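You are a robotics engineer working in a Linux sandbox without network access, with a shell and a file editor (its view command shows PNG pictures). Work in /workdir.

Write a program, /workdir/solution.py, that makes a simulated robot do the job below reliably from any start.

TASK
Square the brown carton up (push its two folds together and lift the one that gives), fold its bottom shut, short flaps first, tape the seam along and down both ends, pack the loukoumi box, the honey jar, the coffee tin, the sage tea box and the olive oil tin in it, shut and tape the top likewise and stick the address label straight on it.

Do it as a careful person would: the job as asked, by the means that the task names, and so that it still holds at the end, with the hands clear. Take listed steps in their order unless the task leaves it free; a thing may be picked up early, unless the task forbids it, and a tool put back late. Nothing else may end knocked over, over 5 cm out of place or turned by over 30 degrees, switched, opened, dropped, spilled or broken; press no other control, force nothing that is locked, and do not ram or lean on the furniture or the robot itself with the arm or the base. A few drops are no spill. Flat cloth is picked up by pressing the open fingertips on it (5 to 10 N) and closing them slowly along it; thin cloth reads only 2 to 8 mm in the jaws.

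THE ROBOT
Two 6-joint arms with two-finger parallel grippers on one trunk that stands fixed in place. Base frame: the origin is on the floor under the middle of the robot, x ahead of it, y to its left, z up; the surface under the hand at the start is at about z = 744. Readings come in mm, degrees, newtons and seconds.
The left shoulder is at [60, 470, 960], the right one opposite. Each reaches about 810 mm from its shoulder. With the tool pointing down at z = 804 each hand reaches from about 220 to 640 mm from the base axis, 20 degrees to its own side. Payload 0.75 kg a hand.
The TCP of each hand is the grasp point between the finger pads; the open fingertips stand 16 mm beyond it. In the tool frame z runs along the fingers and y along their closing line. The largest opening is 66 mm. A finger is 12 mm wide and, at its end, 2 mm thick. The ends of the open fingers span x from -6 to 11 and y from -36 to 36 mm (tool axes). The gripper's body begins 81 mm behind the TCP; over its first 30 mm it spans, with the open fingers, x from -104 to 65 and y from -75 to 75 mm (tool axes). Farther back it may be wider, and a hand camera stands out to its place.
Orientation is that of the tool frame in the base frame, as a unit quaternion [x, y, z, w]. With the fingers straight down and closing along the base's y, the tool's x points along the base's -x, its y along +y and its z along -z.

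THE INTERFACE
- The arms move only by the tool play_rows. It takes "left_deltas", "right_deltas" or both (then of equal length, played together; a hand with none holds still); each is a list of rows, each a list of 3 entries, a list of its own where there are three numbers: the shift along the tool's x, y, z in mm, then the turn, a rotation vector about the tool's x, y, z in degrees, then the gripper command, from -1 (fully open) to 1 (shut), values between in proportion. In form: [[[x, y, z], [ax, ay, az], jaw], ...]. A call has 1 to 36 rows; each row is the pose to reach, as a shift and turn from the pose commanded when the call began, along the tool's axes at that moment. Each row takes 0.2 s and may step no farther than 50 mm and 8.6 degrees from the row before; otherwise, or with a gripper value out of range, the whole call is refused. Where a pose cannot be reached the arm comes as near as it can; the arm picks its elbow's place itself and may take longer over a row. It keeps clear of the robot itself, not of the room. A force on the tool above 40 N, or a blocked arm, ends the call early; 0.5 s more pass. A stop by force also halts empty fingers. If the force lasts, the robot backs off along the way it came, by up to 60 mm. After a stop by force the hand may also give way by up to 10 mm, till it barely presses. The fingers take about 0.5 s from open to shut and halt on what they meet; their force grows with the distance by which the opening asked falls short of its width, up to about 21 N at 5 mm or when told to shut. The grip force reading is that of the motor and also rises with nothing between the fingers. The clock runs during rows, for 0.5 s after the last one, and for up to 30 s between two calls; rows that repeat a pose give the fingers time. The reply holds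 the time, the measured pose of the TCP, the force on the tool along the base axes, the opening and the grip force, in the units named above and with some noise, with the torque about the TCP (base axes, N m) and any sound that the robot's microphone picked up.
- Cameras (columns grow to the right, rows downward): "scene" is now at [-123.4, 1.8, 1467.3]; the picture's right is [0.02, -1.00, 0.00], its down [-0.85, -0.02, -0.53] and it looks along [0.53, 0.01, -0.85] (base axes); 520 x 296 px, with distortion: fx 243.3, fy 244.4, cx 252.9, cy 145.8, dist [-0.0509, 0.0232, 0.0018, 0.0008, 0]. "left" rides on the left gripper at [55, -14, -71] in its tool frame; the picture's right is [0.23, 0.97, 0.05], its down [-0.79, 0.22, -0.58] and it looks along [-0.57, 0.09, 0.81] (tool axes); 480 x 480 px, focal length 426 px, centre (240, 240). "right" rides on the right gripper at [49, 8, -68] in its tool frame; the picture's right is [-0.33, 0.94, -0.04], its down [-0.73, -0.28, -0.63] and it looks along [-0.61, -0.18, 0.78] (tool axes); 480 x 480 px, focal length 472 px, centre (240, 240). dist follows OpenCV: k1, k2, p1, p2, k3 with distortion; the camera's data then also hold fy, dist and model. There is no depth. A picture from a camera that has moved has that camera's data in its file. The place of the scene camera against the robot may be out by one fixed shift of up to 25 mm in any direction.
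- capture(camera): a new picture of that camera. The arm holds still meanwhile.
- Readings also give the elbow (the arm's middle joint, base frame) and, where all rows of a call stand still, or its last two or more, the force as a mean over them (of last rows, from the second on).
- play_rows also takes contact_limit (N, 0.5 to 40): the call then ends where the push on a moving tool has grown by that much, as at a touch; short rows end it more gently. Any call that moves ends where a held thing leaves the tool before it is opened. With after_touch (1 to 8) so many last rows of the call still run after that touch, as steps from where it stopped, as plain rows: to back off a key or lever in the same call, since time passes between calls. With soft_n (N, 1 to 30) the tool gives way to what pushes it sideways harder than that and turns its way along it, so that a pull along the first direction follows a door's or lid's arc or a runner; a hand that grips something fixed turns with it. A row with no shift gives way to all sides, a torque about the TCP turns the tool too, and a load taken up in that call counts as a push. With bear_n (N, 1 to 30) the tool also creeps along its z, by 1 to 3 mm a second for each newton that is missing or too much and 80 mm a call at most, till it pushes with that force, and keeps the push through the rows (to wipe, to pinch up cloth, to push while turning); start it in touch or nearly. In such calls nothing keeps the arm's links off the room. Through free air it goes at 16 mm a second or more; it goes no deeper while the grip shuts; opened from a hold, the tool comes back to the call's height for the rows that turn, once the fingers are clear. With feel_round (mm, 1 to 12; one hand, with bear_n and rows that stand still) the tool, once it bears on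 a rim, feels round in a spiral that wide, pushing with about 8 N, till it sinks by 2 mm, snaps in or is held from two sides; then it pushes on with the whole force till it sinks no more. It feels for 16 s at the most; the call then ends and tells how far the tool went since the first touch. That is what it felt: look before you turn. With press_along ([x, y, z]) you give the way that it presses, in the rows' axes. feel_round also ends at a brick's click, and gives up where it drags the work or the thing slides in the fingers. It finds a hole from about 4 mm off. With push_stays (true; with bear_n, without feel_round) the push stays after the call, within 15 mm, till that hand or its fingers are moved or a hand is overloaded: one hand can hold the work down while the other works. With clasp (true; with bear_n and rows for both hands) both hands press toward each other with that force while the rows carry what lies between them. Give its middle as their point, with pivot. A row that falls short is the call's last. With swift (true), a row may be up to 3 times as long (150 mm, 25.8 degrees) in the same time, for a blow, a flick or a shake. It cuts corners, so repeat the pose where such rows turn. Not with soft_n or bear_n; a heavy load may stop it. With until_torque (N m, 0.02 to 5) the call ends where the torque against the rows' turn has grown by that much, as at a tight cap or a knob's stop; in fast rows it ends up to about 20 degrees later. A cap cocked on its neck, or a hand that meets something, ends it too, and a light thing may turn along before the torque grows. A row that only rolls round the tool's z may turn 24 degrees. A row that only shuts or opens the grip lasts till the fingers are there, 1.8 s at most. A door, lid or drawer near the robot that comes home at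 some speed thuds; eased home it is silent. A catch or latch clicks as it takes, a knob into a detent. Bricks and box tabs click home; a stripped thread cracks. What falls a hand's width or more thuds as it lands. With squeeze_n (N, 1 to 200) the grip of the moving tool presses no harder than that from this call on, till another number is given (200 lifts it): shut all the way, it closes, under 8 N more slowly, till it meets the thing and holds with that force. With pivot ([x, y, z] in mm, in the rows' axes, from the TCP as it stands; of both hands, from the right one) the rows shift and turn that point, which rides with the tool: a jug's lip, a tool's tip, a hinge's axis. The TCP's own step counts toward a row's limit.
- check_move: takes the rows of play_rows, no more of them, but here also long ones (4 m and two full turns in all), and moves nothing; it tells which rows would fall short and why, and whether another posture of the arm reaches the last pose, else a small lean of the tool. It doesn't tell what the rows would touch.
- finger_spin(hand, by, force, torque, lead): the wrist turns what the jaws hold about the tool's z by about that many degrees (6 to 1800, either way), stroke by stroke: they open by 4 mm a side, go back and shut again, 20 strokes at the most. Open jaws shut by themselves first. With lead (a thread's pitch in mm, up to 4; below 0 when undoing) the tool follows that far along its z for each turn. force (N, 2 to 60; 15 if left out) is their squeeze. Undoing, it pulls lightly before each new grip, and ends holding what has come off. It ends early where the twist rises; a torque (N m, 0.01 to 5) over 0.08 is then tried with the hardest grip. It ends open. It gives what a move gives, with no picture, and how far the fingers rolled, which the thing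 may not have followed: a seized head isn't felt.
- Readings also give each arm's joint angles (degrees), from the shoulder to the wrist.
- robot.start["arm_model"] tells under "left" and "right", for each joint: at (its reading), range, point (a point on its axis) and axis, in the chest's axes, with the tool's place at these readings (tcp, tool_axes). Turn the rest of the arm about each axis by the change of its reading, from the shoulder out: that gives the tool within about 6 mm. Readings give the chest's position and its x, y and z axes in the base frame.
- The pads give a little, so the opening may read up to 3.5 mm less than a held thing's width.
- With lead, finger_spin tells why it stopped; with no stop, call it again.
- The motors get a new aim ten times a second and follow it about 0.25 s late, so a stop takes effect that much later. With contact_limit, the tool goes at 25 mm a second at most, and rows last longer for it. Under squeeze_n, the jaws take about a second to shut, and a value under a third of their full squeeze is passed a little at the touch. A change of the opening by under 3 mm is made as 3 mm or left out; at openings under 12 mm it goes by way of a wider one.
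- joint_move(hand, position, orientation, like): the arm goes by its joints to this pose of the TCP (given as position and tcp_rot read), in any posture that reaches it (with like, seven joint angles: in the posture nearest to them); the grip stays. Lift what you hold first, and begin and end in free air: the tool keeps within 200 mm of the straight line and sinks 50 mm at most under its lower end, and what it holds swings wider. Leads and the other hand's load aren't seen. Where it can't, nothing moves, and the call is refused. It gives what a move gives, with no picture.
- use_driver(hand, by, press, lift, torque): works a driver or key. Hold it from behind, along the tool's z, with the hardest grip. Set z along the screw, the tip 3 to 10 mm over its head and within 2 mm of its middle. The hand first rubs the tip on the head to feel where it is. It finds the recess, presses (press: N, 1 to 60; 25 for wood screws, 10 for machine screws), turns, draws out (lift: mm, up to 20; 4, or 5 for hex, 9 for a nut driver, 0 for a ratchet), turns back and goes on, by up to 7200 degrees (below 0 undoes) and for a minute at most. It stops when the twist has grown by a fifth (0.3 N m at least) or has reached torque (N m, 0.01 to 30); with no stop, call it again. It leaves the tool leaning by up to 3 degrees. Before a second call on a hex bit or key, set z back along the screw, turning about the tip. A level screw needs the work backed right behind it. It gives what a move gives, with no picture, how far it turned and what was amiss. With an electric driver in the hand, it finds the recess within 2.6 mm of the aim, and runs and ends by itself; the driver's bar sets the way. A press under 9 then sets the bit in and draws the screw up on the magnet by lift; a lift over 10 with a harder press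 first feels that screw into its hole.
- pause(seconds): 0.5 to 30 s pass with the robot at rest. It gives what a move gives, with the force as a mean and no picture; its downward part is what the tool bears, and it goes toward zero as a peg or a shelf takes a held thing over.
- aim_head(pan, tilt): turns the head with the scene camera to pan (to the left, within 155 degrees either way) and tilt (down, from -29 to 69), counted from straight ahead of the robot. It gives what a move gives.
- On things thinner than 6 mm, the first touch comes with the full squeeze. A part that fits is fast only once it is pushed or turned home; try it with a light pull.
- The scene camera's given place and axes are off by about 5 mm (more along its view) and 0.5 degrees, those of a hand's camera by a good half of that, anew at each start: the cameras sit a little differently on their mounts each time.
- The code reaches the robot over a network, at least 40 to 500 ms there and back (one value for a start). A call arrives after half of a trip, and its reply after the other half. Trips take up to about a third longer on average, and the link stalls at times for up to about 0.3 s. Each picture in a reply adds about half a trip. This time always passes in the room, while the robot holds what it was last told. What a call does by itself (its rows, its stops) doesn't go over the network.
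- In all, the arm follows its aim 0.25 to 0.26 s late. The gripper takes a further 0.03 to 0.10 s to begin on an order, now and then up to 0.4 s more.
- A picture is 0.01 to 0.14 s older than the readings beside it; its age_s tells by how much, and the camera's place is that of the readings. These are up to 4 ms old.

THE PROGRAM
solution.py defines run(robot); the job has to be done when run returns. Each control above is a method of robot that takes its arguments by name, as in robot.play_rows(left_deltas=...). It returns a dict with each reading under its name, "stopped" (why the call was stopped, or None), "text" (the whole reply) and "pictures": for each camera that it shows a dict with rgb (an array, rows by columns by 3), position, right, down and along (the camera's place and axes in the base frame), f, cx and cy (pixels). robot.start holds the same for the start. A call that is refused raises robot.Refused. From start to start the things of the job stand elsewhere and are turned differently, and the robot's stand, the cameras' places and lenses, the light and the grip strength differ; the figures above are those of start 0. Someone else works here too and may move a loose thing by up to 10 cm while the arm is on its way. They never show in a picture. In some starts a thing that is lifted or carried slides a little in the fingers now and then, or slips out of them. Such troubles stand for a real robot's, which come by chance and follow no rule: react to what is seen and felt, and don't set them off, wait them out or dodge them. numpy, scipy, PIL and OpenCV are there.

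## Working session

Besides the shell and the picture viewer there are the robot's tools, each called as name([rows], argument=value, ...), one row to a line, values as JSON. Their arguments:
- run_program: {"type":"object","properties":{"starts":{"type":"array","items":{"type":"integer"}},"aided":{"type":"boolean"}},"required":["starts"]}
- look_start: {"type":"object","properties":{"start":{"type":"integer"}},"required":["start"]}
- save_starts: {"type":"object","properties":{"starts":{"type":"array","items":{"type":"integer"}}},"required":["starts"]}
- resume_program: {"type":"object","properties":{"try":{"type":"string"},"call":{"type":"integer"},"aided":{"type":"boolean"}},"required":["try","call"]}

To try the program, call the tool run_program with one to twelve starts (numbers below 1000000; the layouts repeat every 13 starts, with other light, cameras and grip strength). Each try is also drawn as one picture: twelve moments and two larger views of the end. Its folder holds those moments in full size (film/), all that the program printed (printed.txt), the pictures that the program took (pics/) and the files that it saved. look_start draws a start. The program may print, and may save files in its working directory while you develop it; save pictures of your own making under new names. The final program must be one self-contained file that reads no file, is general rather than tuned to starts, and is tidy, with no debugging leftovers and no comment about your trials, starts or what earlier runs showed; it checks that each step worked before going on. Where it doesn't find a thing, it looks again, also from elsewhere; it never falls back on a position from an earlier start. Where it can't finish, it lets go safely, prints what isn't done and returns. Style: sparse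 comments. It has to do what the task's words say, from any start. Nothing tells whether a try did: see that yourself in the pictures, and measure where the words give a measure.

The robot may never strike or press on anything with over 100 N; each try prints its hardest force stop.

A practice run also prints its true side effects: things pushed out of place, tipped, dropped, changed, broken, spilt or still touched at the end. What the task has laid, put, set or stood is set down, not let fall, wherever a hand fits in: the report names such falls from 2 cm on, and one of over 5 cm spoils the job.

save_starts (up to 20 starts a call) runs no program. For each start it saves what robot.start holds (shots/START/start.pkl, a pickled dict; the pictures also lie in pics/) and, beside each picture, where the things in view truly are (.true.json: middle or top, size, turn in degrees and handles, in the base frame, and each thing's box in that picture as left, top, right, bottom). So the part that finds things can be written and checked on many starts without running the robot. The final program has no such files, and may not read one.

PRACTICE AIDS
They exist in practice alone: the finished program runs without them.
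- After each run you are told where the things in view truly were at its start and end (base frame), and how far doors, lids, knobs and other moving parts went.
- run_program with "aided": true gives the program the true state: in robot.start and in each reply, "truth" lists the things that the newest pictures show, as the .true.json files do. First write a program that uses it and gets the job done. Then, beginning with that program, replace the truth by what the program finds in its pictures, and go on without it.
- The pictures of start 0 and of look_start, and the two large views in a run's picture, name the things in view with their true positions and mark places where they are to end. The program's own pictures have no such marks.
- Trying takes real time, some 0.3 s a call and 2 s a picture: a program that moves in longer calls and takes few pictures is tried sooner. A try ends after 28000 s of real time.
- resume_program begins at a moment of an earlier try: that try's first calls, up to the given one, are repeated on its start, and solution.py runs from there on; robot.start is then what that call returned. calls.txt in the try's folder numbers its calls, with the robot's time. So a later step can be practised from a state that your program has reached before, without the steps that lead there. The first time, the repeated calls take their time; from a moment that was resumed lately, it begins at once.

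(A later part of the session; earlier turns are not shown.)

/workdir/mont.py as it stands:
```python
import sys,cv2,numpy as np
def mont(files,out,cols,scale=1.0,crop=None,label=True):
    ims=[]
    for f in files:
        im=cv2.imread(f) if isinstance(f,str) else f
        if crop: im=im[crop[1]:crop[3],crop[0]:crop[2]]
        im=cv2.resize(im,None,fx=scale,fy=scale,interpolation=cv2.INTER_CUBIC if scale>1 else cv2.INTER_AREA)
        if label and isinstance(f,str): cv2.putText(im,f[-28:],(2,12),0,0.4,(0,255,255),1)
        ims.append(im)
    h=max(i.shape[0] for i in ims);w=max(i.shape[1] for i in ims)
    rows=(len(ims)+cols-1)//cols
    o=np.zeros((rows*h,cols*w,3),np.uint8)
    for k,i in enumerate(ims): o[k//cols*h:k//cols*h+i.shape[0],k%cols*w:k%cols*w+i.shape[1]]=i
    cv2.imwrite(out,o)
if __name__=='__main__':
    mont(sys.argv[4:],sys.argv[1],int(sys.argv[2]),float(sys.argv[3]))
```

run_program(starts=[234,235,236,237,238,239,240,241])

```text
start 234: the program ran to its end; ended at 1643 s after 626 calls; force stops 0; side effects: none; picture: runs/147_start234/film.png
truly, at the start (base frame, mm): brown carton middle [462.0, -140.0, 746.0], turned -81.0 degrees; loukoumi box middle [358.0, 102.0, 761.0], turned 27.0 degrees; brown carton inside top [418.0, -147.0, 828.0], turned -81.0 degrees; honey jar middle [561.0, 271.0, 775.0], turned -93.0 degrees; coffee tin middle [426.0, 236.0, 782.0], turned 5.0 degrees; sage tea box middle [335.0, 230.0, 779.0], turned -167.0 degrees; olive oil tin middle [671.0, 144.0, 782.0], turned -80.0 degrees; address label middle [486.0, 102.0, 819.0], turned -76.0 degrees; brown carton left bottom flap middle [370.0, -115.0, 753.0], turned to 0.0 degrees (shut 90.0, open 0.0); brown carton front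 bottom flap middle [372.0, -155.0, 746.0], turned to 0.0 degrees (shut 90.0, open 0.0); brown carton left wall middle [456.0, -101.0, 753.0], turned to 2.0 degrees (shut 90.0, open 0.0); brown carton left top flap middle [542.0, -87.0, 753.0], turned to 0.0 degrees (shut 90.0, open 0.0); brown carton back bottom flap middle [398.0, -313.0, 756.0], turned to 0.0 degrees (shut 90.0, open 0.0); brown carton front top flap middle [552.0, -126.0, 746.0], turned to 0.0 degrees (shut 90.0, open 0.0); brown carton back wall middle [488.0, -298.0, 756.0], turned to 178.0 degrees (shut 90.0, open 0.0); label feeder middle [511.0, 108.0, 782.0], turned -76.0 degrees
truly, at the end (base frame, mm): address label middle [399.0, -171.0, 849.0], turned 176.0 degrees; brown carton back top flap middle [398.0, -169.0, 847.0], turned to 90.2 degrees (shut 90.0, open 0.0); notched rail middle [433.0, 683.0, 746.0], turned 3.0 degrees; notched rail middle [430.0, 743.0, 776.0], turned 3.0 degrees; brown carton front top flap middle [480.0, -173.0, 847.0], turned to 90.2 degrees (shut 90.0, open 0.0); brown carton back wall middle [357.0, -167.0, 797.0], turned to 90.5 degrees (shut 90.0, open 0.0); slotted rack middle [387.0, 761.0, 754.0], turned 2.0 degrees; wind shield middle [386.0, 796.0, 790.0], turned 2.0 degrees; red tape gun middle [621.0, -588.0, 773.0], turned 40.0 degrees; brown carton left top flap middle [444.0, -90.0, 843.0], turned to 89.9 degrees (shut 90.0, open 0.0)
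truly, parts that move: brown carton left bottom flap turns from 90 (shut) to 0 (open) degrees: 0 at the start, 0 to 119.8 on the way, 89.7 at the end; brown carton front bottom flap turns from 90 (shut) to 0 (open) degrees: 0 at the start, -2.9 to 90.3 on the way, 90 at the end; brown carton left wall turns from 90 (shut) to 0 (open) degrees: 2 at the start, 2 to 106 on the way, 89.5 at the end; brown carton left top flap turns from 90 (shut) to 0 (open) degrees: 0 at the start, 0 to 99.6 on the way, 89.9 at the end; brown carton back bottom flap turns from 90 (shut) to 0 (open) degrees: 0 at the start, -2.9 to 90.3 on the way, 90 at the end; brown carton front top flap turns from 90 (shut) to 0 (open) degrees: 0 at the start, -0.8 to 90.3 on the way, 90.2 at the end; brown carton back wall turns from 90 (shut) to 0 (open) degrees: 178 at the start, 74 to 178 on the way, 90.5 at the end; brown carton back top flap turns from 90 (shut) to 0 (open) degrees: 0 at the start, -4.8 to 90.3 on the way, 90.2 at the end

start 235: the program ran to its end; ended at 1727 s after 720 calls; force stops 0; side effects: none; picture: runs/147_start235/film.png
truly, at the start (base frame, mm): loukoumi box middle [330.0, 147.0, 750.0], turned -108.0 degrees; brown carton inside top [412.0, -129.0, 816.0], turned -91.0 degrees; honey jar middle [419.0, 130.0, 764.0], turned -179.0 degrees; coffee tin middle [550.0, 115.0, 766.0], turned -69.0 degrees; sage tea box middle [400.0, 317.0, 768.0], turned -157.0 degrees; olive oil tin middle [270.0, 275.0, 766.0], turned 2.0 degrees; address label middle [519.0, 220.0, 808.0], turned -86.0 degrees; brown carton left bottom flap middle [370.0, -88.0, 741.0], turned to 0.0 degrees (shut 90.0, open 0.0); brown carton front bottom flap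 middle [365.0, -128.0, 734.0], turned to 0.0 degrees (shut 90.0, open 0.0); brown carton left wall middle [458.0, -89.0, 741.0], turned to 2.0 degrees (shut 90.0, open 0.0); brown carton back bottom flap middle [363.0, -288.0, 744.0], turned to 0.0 degrees (shut 90.0, open 0.0); label feeder middle [545.0, 222.0, 770.0], turned -86.0 degrees; brown carton back wall middle [454.0, -289.0, 744.0], turned to 178.0 degrees (shut 90.0, open 0.0); brown carton left top flap middle [545.0, -91.0, 741.0], turned to 0.0 degrees (shut 90.0, open 0.0); brown carton front top flap middle [548.0, -131.0, 734.0], turned to 0.0 degrees (shut 90.0, open 0.0)
truly, at the end (base frame, mm): address label middle [357.0, -171.0, 837.0], turned 177.0 degrees; brown carton right top flap middle [388.0, -254.0, 832.0], turned to 89.9 degrees (shut 90.0, open 0.0); brown carton right wall middle [385.0, -294.0, 785.0], turned to 89.7 degrees (shut 90.0, open 0.0); red tape gun middle [483.0, -536.0, 761.0], turned -32.0 degrees; notched rail middle [350.0, 729.0, 767.0], turned -42.0 degrees; brown carton back top flap middle [352.0, -170.0, 835.0], turned to 90.2 degrees (shut 90.0, open 0.0); brown carton front top flap middle [434.0, -175.0, 835.0], turned to 90.2 degrees (shut 90.0, open 0.0); notched rail middle [375.0, 757.0, 767.0], turned -42.0 degrees; brown carton back wall middle [312.0, -168.0, 785.0], turned to 90.3 degrees (shut 90.0, open 0.0); slotted rack middle [375.0, 757.0, 743.0], turned -42.0 degrees; label feeder middle [545.0, 222.0, 770.0], turned -86.0 degrees; brown carton left top flap middle [399.0, -92.0, 832.0], turned to 89.9 degrees (shut 90.0, open 0.0)
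truly, parts that move: brown carton left bottom flap turns from 90 (shut) to 0 (open) degrees: 0 at the start, 0 to 116 on the way, 89.7 at the end; brown carton front bottom flap turns from 90 (shut) to 0 (open) degrees: 0 at the start, -2.5 to 90.3 on the way, 90 at the end; brown carton left wall turns from 90 (shut) to 0 (open) degrees: 2 at the start, 2 to 101.9 on the way, 89.7 at the end; brown carton back bottom flap turns from 90 (shut) to 0 (open) degrees: 0 at the start, -6.1 to 90.3 on the way, 90 at the end; brown carton back wall turns from 90 (shut) to 0 (open) degrees: 178 at the start, 78.1 to 178 on the way, 90.3 at the end; brown carton left top flap turns from 90 (shut) to 0 (open) degrees: 0 at the start, 0 to 98.7 on the way, 89.9 at the end; brown carton front top flap turns from 90 (shut) to 0 (open) degrees: 0 at the start, -1.5 to 90.3 on the way, 90.2 at the end; brown carton back top flap turns from 90 (shut) to 0 (open) degrees: 0 at the start, -10.4 to 90.3 on the way, 90.2 at the end
Once more, as the carton does not stay square.

start 236: the program ran to its end; ended at 1746 s after 689 calls; force stops 0; side effects: none; picture: runs/147_start236/film.png
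truly, at the start (base frame, mm): brown carton middle [428.0, -194.0, 745.0], turned -77.0 degrees; loukoumi box middle [449.0, 97.0, 759.0], turned 67.0 degrees; brown carton inside top [385.0, -204.0, 827.0], turned -77.0 degrees; honey jar middle [397.0, 288.0, 777.0], turned 61.0 degrees; coffee tin middle [449.0, 226.0, 778.0], turned 116.0 degrees; sage tea box middle [521.0, 30.0, 776.0], turned -22.0 degrees; olive oil tin middle [603.0, 247.0, 778.0], turned -44.0 degrees; address label middle [540.0, 130.0, 819.0], turned -85.0 degrees; wind shield middle [426.0, 755.0, 789.0], turned 6.0 degrees; notched rail middle [435.0, 735.0, 775.0], turned 4.0 degrees; notched rail middle [437.0, 700.0, 775.0], turned 4.0 degrees; slotted rack middle [430.0, 721.0, 753.0], turned 6.0 degrees; brown carton left bottom flap middle [334.0, -175.0, 752.0], turned to 0.0 degrees (shut 90.0, open 0.0); brown carton front bottom flap middle [339.0, -215.0, 745.0], turned to 0.0 degrees (shut 90.0, open 0.0); brown carton left wall middle [419.0, -155.0, 752.0], turned to 2.0 degrees (shut 90.0, open 0.0); brown carton left top flap middle [504.0, -134.0, 752.0], turned to 0.0 degrees (shut 90.0, open 0.0)
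truly, at the end (base frame, mm): brown carton middle [541.0, -176.0, 796.0], turned -94.0 degrees; address label middle [424.0, -172.0, 848.0], turned 176.0 degrees; brown carton right wall middle [450.0, -295.0, 796.0], turned to 87.6 degrees (shut 90.0, open 0.0); notched rail middle [437.0, 700.0, 775.0], turned 4.0 degrees; brown carton back top flap middle [418.0, -173.0, 846.0], turned to 90.2 degrees (shut 90.0, open 0.0); notched rail middle [435.0, 735.0, 775.0], turned 4.0 degrees; wind shield middle [426.0, 755.0, 789.0], turned 6.0 degrees; slotted rack middle [430.0, 721.0, 753.0], turned 6.0 degrees; brown carton back wall middle [378.0, -170.0, 796.0], turned to 92.4 degrees (shut 90.0, open 0.0); brown carton front top flap middle [501.0, -173.0, 846.0], turned to 90.2 degrees (shut 90.0, open 0.0); red tape gun middle [648.0, -562.0, 773.0], turned 20.0 degrees
truly, parts that move: brown carton left bottom flap turns from 90 (shut) to 0 (open) degrees: 0 at the start, 0 to 116.6 on the way, 89.7 at the end; brown carton front bottom flap turns from 90 (shut) to 0 (open) degrees: 0 at the start, -4.2 to 90.3 on the way, 90 at the end; brown carton left wall turns from 90 (shut) to 0 (open) degrees: 2 at the start, 2 to 99.1 on the way, 87.6 at the end; brown carton left top flap turns from 90 (shut) to 0 (open) degrees: 0 at the start, 0 to 99.8 on the way, 89.9 at the end; brown carton back bottom flap turns from 90 (shut) to 0 (open) degrees: 0 at the start, -2.8 to 90.3 on the way, 90.2 at the end; brown carton back wall turns from 90 (shut) to 0 (open) degrees: 178 at the start, 80.9 to 178 on the way, 92.4 at the end; brown carton back top flap turns from 90 (shut) to 0 (open) degrees: 0 at the start, -5.7 to 90.3 on the way, 90.2 at the end; brown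 carton front top flap turns from 90 (shut) to 0 (open) degrees: 0 at the start, -2.8 to 90.3 on the way, 90.2 at the end
Once more, as the loukoumi box has moved.

start 237: the program ran to its end; ended at 1502 s after 629 calls; force stops 0; side effects: none; picture: runs/147_start237/film.png
truly, at the start (base frame, mm): brown carton middle [436.0, -185.0, 744.0], turned -73.0 degrees; loukoumi box middle [358.0, 63.0, 760.0], turned 173.0 degrees; brown carton inside top [393.0, -199.0, 826.0], turned -73.0 degrees; honey jar middle [461.0, 13.0, 772.0], turned -168.0 degrees; coffee tin middle [420.0, 298.0, 779.0], turned -4.0 degrees; sage tea box middle [583.0, 60.0, 778.0], turned 40.0 degrees; olive oil tin middle [387.0, 153.0, 779.0], turned -159.0 degrees; address label middle [595.0, 176.0, 817.0], turned -103.0 degrees; notched rail middle [548.0, 676.0, 777.0], turned -29.0 degrees; notched rail middle [566.0, 710.0, 777.0], turned -29.0 degrees; brown carton left bottom flap middle [340.0, -173.0, 751.0], turned to 0.0 degrees (shut 90.0, open 0.0); wind shield middle [584.0, 744.0, 792.0], turned -29.0 degrees; brown carton front bottom flap middle [348.0, -213.0, 744.0], turned to 0.0 degrees (shut 90.0, open 0.0); slotted rack middle [566.0, 710.0, 753.0], turned -29.0 degrees; brown carton left wall middle [424.0, -147.0, 751.0], turned to 2.0 degrees (shut 90.0, open 0.0); brown carton left top flap middle [507.0, -121.0, 751.0], turned to 0.0 degrees (shut 90.0, open 0.0)
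truly, at the end (base frame, mm): address label middle [356.0, -165.0, 847.0], turned 177.0 degrees; red tape gun middle [426.0, -562.0, 771.0], turned 41.0 degrees; brown carton back top flap middle [353.0, -165.0, 845.0], turned to 90.2 degrees (shut 90.0, open 0.0); brown carton front top flap middle [436.0, -170.0, 845.0], turned to 90.2 degrees (shut 90.0, open 0.0); notched rail middle [548.0, 676.0, 777.0], turned -29.0 degrees; brown carton back wall middle [313.0, -162.0, 794.0], turned to 90.4 degrees (shut 90.0, open 0.0); notched rail middle [566.0, 710.0, 777.0], turned -29.0 degrees; slotted rack middle [566.0, 710.0, 753.0], turned -29.0 degrees; brown carton left top flap middle [401.0, -86.0, 841.0], turned to 89.9 degrees (shut 90.0, open 0.0); wind shield middle [584.0, 744.0, 792.0], turned -29.0 degrees
truly, parts that move: brown carton left bottom flap turns from 90 (shut) to 0 (open) degrees: 0 at the start, 0 to 117.7 on the way, 89.7 at the end; brown carton front bottom flap turns from 90 (shut) to 0 (open) degrees: 0 at the start, -4.7 to 90.3 on the way, 90 at the end; brown carton left wall turns from 90 (shut) to 0 (open) degrees: 2 at the start, 2 to 99.5 on the way, 89.6 at the end; brown carton left top flap turns from 90 (shut) to 0 (open) degrees: 0 at the start, 0 to 107.7 on the way, 89.9 at the end; brown carton front top flap turns from 90 (shut) to 0 (open) degrees: 0 at the start, -0.8 to 90.3 on the way, 90.2 at the end; brown carton back bottom flap turns from 90 (shut) to 0 (open) degrees: 0 at the start, -11.9 to 90.3 on the way, 90 at the end; brown carton back wall turns from 90 (shut) to 0 (open) degrees: 178 at the start, 80.5 to 178 on the way, 90.4 at the end; brown carton back top flap turns from 90 (shut) to 0 (open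) degrees: 0 at the start, -5.1 to 90.3 on the way, 90.2 at the end

start 238: the program ran to its end; ended at 1974 s after 780 calls; force stops 0; side effects: none; picture: runs/147_start238/film.png
truly, at the start (base frame, mm): brown carton middle [390.0, -136.0, 732.0], turned -97.0 degrees; loukoumi box middle [420.0, 97.0, 747.0], turned -3.0 degrees; brown carton inside top [346.0, -131.0, 814.0], turned -97.0 degrees; honey jar middle [545.0, 193.0, 764.0], turned -148.0 degrees; coffee tin middle [626.0, 147.0, 769.0], turned 13.0 degrees; sage tea box middle [335.0, 221.0, 766.0], turned -85.0 degrees; olive oil tin middle [404.0, 190.0, 769.0], turned 115.0 degrees; address label middle [553.0, 41.0, 806.0], turned -103.0 degrees; brown carton left bottom flap middle [308.0, -86.0, 739.0], turned to 0.0 degrees (shut 90.0, open 0.0); brown carton front bottom flap middle [299.0, -126.0, 732.0], turned to 0.0 degrees (shut 90.0, open 0.0); label feeder middle [578.0, 36.0, 768.0], turned -103.0 degrees; brown carton left wall middle [395.0, -96.0, 739.0], turned to 2.0 degrees (shut 90.0, open 0.0); brown carton back bottom flap middle [281.0, -284.0, 742.0], turned to 0.0 degrees (shut 90.0, open 0.0); brown carton left top flap middle [482.0, -107.0, 739.0], turned to 0.0 degrees (shut 90.0, open 0.0); brown carton back wall middle [372.0, -295.0, 742.0], turned to 178.0 degrees (shut 90.0, open 0.0); brown carton front top flap middle [481.0, -147.0, 732.0], turned to 0.0 degrees (shut 90.0, open 0.0)
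truly, at the end (base frame, mm): address label middle [351.0, -172.0, 835.0], turned 177.0 degrees; red tape gun middle [402.0, -601.0, 759.0], turned 9.0 degrees; brown carton right wall middle [380.0, -296.0, 783.0], turned to 89.5 degrees (shut 90.0, open 0.0); brown carton back top flap middle [347.0, -172.0, 833.0], turned to 90.2 degrees (shut 90.0, open 0.0); brown carton front top flap middle [429.0, -176.0, 833.0], turned to 90.2 degrees (shut 90.0, open 0.0); notched rail middle [520.0, 684.0, 763.0], turned -6.0 degrees; brown carton back wall middle [306.0, -170.0, 783.0], turned to 90.5 degrees (shut 90.0, open 0.0); notched rail middle [524.0, 719.0, 763.0], turned -6.0 degrees; wind shield middle [527.0, 754.0, 777.0], turned -6.0 degrees; slotted rack middle [524.0, 719.0, 740.0], turned -6.0 degrees; brown carton left top flap middle [393.0, -93.0, 830.0], turned to 89.9 degrees (shut 90.0, open 0.0)
truly, parts that move: brown carton left bottom flap turns from 90 (shut) to 0 (open) degrees: 0 at the start, 0 to 115.1 on the way, 89.7 at the end; brown carton front bottom flap turns from 90 (shut) to 0 (open) degrees: 0 at the start, -4.8 to 90.3 on the way, 90 at the end; brown carton left wall turns from 90 (shut) to 0 (open) degrees: 2 at the start, 2 to 98.2 on the way, 89.5 at the end; brown carton back bottom flap turns from 90 (shut) to 0 (open) degrees: 0 at the start, -10.2 to 90.3 on the way, 90 at the end; brown carton left top flap turns from 90 (shut) to 0 (open) degrees: 0 at the start, 0 to 99.3 on the way, 89.9 at the end; brown carton back wall turns from 90 (shut) to 0 (open) degrees: 178 at the start, 81.8 to 178 on the way, 90.5 at the end; brown carton front top flap turns from 90 (shut) to 0 (open) degrees: 0 at the start, -1.1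 to 90.3 on the way, 90.2 at the end; brown carton back top flap turns from 90 (shut) to 0 (open) degrees: 0 at the start, -6.7 to 90.3 on the way, 90.2 at the end
Once more, as a move ended early (stopped in row 11 (right hand): the held thing left the tool).
Once more, as the tape gun still stands on its edge.
Once more, as a move ended early (stopped in row 6 (left hand): the held thing left the tool).
Once more, as the coffee tin has moved.

start 239: the program ran to its end; ended at 1478 s after 622 calls; force stops 0; side effects: none; picture: runs/147_start239/film.png
truly, at the start (base frame, mm): brown carton middle [494.0, -184.0, 741.0], turned -95.0 degrees; loukoumi box middle [431.0, 92.0, 755.0], turned 173.0 degrees; brown carton inside top [450.0, -179.0, 823.0], turned -95.0 degrees; honey jar middle [307.0, 100.0, 772.0], turned -133.0 degrees; coffee tin middle [357.0, 285.0, 777.0], turned 4.0 degrees; sage tea box middle [567.0, 227.0, 773.0], turned -168.0 degrees; olive oil tin middle [439.0, 173.0, 777.0], turned -158.0 degrees; address label middle [575.0, 116.0, 815.0], turned -103.0 degrees; brown carton left bottom flap middle [411.0, -135.0, 748.0], turned to 0.0 degrees (shut 90.0, open 0.0); brown carton front bottom flap middle [403.0, -175.0, 741.0], turned to 0.0 degrees (shut 90.0, open 0.0); brown carton left wall middle [498.0, -144.0, 748.0], turned to 2.0 degrees (shut 90.0, open 0.0); brown carton back bottom flap middle [388.0, -334.0, 751.0], turned to 0.0 degrees (shut 90.0, open 0.0); wind shield middle [443.0, 675.0, 787.0], turned -43.0 degrees; brown carton back wall middle [479.0, -343.0, 751.0], turned to 178.0 degrees (shut 90.0, open 0.0); notched rail middle [419.0, 649.0, 773.0], turned -43.0 degrees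; notched rail middle [394.0, 622.0, 773.0], turned -43.0 degrees
truly, at the end (base frame, mm): address label middle [379.0, -191.0, 844.0], turned 176.0 degrees; brown carton right top flap middle [411.0, -275.0, 839.0], turned to 89.9 degrees (shut 90.0, open 0.0); brown carton right wall middle [407.0, -316.0, 792.0], turned to 89.6 degrees (shut 90.0, open 0.0); notched rail middle [394.0, 622.0, 773.0], turned -43.0 degrees; notched rail middle [419.0, 649.0, 773.0], turned -43.0 degrees; wind shield middle [443.0, 675.0, 787.0], turned -43.0 degrees; slotted rack middle [419.0, 649.0, 749.0], turned -43.0 degrees; brown carton back top flap middle [377.0, -191.0, 842.0], turned to 90.2 degrees (shut 90.0, open 0.0); brown carton front top flap middle [459.0, -197.0, 842.0], turned to 90.2 degrees (shut 90.0, open 0.0); red tape gun middle [535.0, -575.0, 768.0], turned 8.0 degrees; brown carton back wall middle [336.0, -188.0, 792.0], turned to 90.4 degrees (shut 90.0, open 0.0); brown carton left top flap middle [425.0, -113.0, 839.0], turned to 89.9 degrees (shut 90.0, open 0.0); battery middle [520.0, 773.0, 764.0], turned -107.0 degrees
truly, parts that move: brown carton left bottom flap turns from 90 (shut) to 0 (open) degrees: 0 at the start, 0 to 117.7 on the way, 89.7 at the end; brown carton front bottom flap turns from 90 (shut) to 0 (open) degrees: 0 at the start, -3.6 to 90.3 on the way, 90 at the end; brown carton left wall turns from 90 (shut) to 0 (open) degrees: 2 at the start, 2 to 100.8 on the way, 89.6 at the end; brown carton back bottom flap turns from 90 (shut) to 0 (open) degrees: 0 at the start, -5.3 to 90.3 on the way, 90 at the end; brown carton back wall turns from 90 (shut) to 0 (open) degrees: 178 at the start, 79.2 to 178 on the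 way, 90.4 at the end; brown carton left top flap turns from 90 (shut) to 0 (open) degrees: 0 at the start, 0 to 99.4 on the way, 89.9 at the end; brown carton front top flap turns from 90 (shut) to 0 (open) degrees: 0 at the start, -2.3 to 90.3 on the way, 90.2 at the end; brown carton back top flap turns from 90 (shut) to 0 (open) degrees: 0 at the start, -7.6 to 90.3 on the way, 90.2 at the end

start 240: the program ran to its end; ended at 1469 s after 624 calls; force stops 0; side effects: none; picture: runs/147_start240/film.png
truly, at the start (base frame, mm): loukoumi box middle [293.0, 139.0, 747.0], turned 126.0 degrees; brown carton inside top [270.0, -165.0, 815.0], turned -110.0 degrees; honey jar middle [382.0, 77.0, 762.0], turned 154.0 degrees; coffee tin middle [436.0, 216.0, 765.0], turned 58.0 degrees; sage tea box middle [415.0, 337.0, 764.0], turned 27.0 degrees; olive oil tin middle [314.0, 350.0, 765.0], turned -105.0 degrees; address label middle [579.0, 48.0, 806.0], turned -64.0 degrees; brown carton left top flap middle [408.0, -172.0, 740.0], turned to 0.0 degrees (shut 90.0, open 0.0); brown carton left wall middle [326.0, -142.0, 740.0], turned to 2.0 degrees (shut 90.0, open 0.0); brown carton front top flap middle [398.0, -211.0, 733.0], turned to 0.0 degrees (shut 90.0, open 0.0); brown carton left bottom flap middle [244.0, -113.0, 740.0], turned to 0.0 degrees (shut 90.0, open 0.0); brown carton back top flap middle [344.0, -361.0, 742.0], turned to 0.0 degrees (shut 90.0, open 0.0); brown carton back wall middle [258.0, -330.0, 742.0], turned to 178.0 degrees (shut 90.0, open 0.0); brown carton back bottom flap middle [172.0, -300.0, 742.0], turned to 0.0 degrees (shut 90.0, open 0.0); label feeder middle [602.0, 59.0, 769.0],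 turned -64.0 degrees; leaflet middle [773.0, -247.0, 864.0], turned -99.0 degrees
truly, at the end (base frame, mm): address label middle [321.0, -174.0, 836.0], turned 175.0 degrees; brown carton right top flap middle [353.0, -254.0, 830.0], turned to 90.0 degrees (shut 90.0, open 0.0); red tape gun middle [402.0, -586.0, 760.0], turned 6.0 degrees; brown carton right wall middle [350.0, -294.0, 784.0], turned to 89.6 degrees (shut 90.0, open 0.0); brown carton back top flap middle [318.0, -170.0, 834.0], turned to 90.3 degrees (shut 90.0, open 0.0); brown carton front top flap middle [401.0, -175.0, 834.0], turned to 90.2 degrees (shut 90.0, open 0.0); notched rail middle [497.0, 717.0, 764.0], turned -10.0 degrees; brown carton back wall middle [278.0, -167.0, 784.0], turned to 90.4 degrees (shut 90.0, open 0.0); notched rail middle [519.0, 748.0, 764.0], turned -10.0 degrees; brown carton left top flap middle [366.0, -92.0, 830.0], turned to 90.0 degrees (shut 90.0, open 0.0); slotted rack middle [519.0, 748.0, 741.0], turned -10.0 degrees; wind shield middle [525.0, 783.0, 777.0], turned -10.0 degrees
truly, parts that move: brown carton left top flap turns from 90 (shut) to 0 (open) degrees: 0 at the start, 0 to 99 on the way, 90 at the end; brown carton left wall turns from 90 (shut) to 0 (open) degrees: 2 at the start, 2 to 97.6 on the way, 89.6 at the end; brown carton front top flap turns from 90 (shut) to 0 (open) degrees: 0 at the start, -1.8 to 90.3 on the way, 90.2 at the end; brown carton left bottom flap turns from 90 (shut) to 0 (open) degrees: 0 at the start, 0 to 113.8 on the way, 89.7 at the end; brown carton back top flap turns from 90 (shut) to 0 (open) degrees: 0 at the start, -8.8 to 90.3 on the way, 90.3 at the end; brown carton back wall turns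 from 90 (shut) to 0 (open) degrees: 178 at the start, 82.4 to 178 on the way, 90.4 at the end; brown carton back bottom flap turns from 90 (shut) to 0 (open) degrees: 0 at the start, -12 to 90.3 on the way, 90 at the end; brown carton right top flap turns from 90 (shut) to 0 (open) degrees: -0 at the start, -0 to 105.7 on the way, 90 at the end

start 241: the program ran to its end; ended at 1782 s after 771 calls; force stops 0; side effects: none; picture: runs/147_start241/film.png
truly, at the start (base frame, mm): brown carton middle [368.0, -202.0, 742.0], turned -94.0 degrees; loukoumi box middle [457.0, -18.0, 758.0], turned -104.0 degrees; brown carton inside top [324.0, -199.0, 824.0], turned -94.0 degrees; honey jar middle [342.0, 134.0, 773.0], turned -47.0 degrees; coffee tin middle [450.0, 245.0, 779.0], turned -13.0 degrees; sage tea box middle [356.0, 223.0, 776.0], turned 66.0 degrees; olive oil tin middle [518.0, 182.0, 779.0], turned -124.0 degrees; address label middle [563.0, 23.0, 816.0], turned -103.0 degrees; brown carton left bottom flap middle [284.0, -156.0, 749.0], turned to 0.0 degrees (shut 90.0, open 0.0); brown carton left wall middle [371.0, -162.0, 749.0], turned to 2.0 degrees (shut 90.0, open 0.0); brown carton front bottom flap middle [277.0, -196.0, 742.0], turned to 0.0 degrees (shut 90.0, open 0.0); label feeder middle [588.0, 18.0, 778.0], turned -103.0 degrees; brown carton left top flap middle [459.0, -169.0, 749.0], turned to 0.0 degrees (shut 90.0, open 0.0); brown carton front top flap middle [459.0, -209.0, 742.0], turned to 0.0 degrees (shut 90.0, open 0.0); brown carton back bottom flap middle [265.0, -355.0, 752.0], turned to 0.0 degrees (shut 90.0, open 0.0); brown carton back wall middle [356.0, -362.0, 752.0], turned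 to 178.0 degrees (shut 90.0, open 0.0)
truly, at the end (base frame, mm): address label middle [351.0, -175.0, 845.0], turned 175.0 degrees; red tape gun middle [357.0, -618.0, 769.0], turned 27.0 degrees; brown carton right wall middle [376.0, -297.0, 793.0], turned to 89.5 degrees (shut 90.0, open 0.0); brown carton back top flap middle [346.0, -173.0, 843.0], turned to 90.2 degrees (shut 90.0, open 0.0); brown carton front top flap middle [428.0, -179.0, 843.0], turned to 90.2 degrees (shut 90.0, open 0.0); notched rail middle [585.0, 620.0, 771.0], turned -13.0 degrees; brown carton back wall middle [305.0, -169.0, 793.0], turned to 90.5 degrees (shut 90.0, open 0.0); notched rail middle [592.0, 652.0, 771.0], turned -13.0 degrees; wind shield middle [599.0, 685.0, 784.0], turned -13.0 degrees; slotted rack middle [592.0, 652.0, 750.0], turned -13.0 degrees; brown carton left top flap middle [394.0, -95.0, 840.0], turned to 89.9 degrees (shut 90.0, open 0.0)
truly, parts that move: brown carton left bottom flap turns from 90 (shut) to 0 (open) degrees: 0 at the start, 0 to 116.5 on the way, 89.7 at the end; brown carton left wall turns from 90 (shut) to 0 (open) degrees: 2 at the start, 2 to 98.9 on the way, 89.5 at the end; brown carton front bottom flap turns from 90 (shut) to 0 (open) degrees: 0 at the start, -4.7 to 90.3 on the way, 90 at the end; brown carton left top flap turns from 90 (shut) to 0 (open) degrees: 0 at the start, 0 to 99.6 on the way, 89.9 at the end; brown carton front top flap turns from 90 (shut) to 0 (open) degrees: 0 at the start, -0.5 to 90.3 on the way, 90.2 at the end; brown carton back bottom flap turns from 90 (shut) to 0 (open) degrees: 0 at the start, -11.1 to 90.3 on the way, 90 at the end; brown carton back wall turns from 90 (shut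) to 0 (open) degrees: 178 at the start, 81.1 to 178 on the way, 90.5 at the end; brown carton back top flap turns from 90 (shut) to 0 (open) degrees: 0 at the start, -9.7 to 90.3 on the way, 90.2 at the end
Once more, as a move ended early (stopped in row 5 (right hand): the held thing left the tool).
Once more, as the coffee tin has slipped out.
Once more, as a move ended early (stopped in row 8 (right hand): the held thing left the tool).
```

```bash
cd /workdir; cat ends.py; python3 ends.py 147; for s in 234 235 236 237 238 239 240 241; do echo "== $s"; cat runs/147_start$s/printed.txt | cut -c1-200 | head; done
```

```text
#!/usr/bin/env python3
"""ends.py RUN : last film frame of each start, cropped"""
import sys,glob,cv2,numpy as np
from mont import mont
ims=[]
for d in sorted(glob.glob(f'/workdir/runs/{sys.argv[1]}_start*')):
    im=cv2.imread(sorted(glob.glob(d+'/film/*.png'))[-1]);h,w=im.shape[:2]
    im=cv2.resize(im[int(h*.15):int(h*.78),int(w*.25):int(w*.8)],(620,400),interpolation=cv2.INTER_CUBIC)
    im=(255*(im/255.)**0.8).astype(np.uint8);cv2.putText(im,d.split('start')[1],(3,26),0,1,(0,255,255),2);ims.append(im)
while len(ims)%3: ims.append(np.zeros_like(ims[0]))
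cv2.imwrite('/workdir/v/a.png',cv2.resize(np.vstack([np.hstack(ims[i:i+3]) for i in range(0,len(ims),3)]),None,fx=.8,fy=.8,interpolation=cv2.INTER_AREA))
== 234
== 235
Once more, as the carton does not stay square.
== 236
Once more, as the loukoumi box has moved.
== 237
== 238
Once more, as a move ended early (stopped in row 11 (right hand): the held thing left the tool).
Once more, as the tape gun still stands on its edge.
Once more, as a move ended early (stopped in row 6 (left hand): the held thing left the tool).
Once more, as the coffee tin has moved.
== 239
== 240
== 241
Once more, as a move ended early (stopped in row 5 (right hand): the held thing left the tool).
Once more, as the coffee tin has slipped out.
Once more, as a move ended early (stopped in row 8 (right hand): the held thing left the tool).
```

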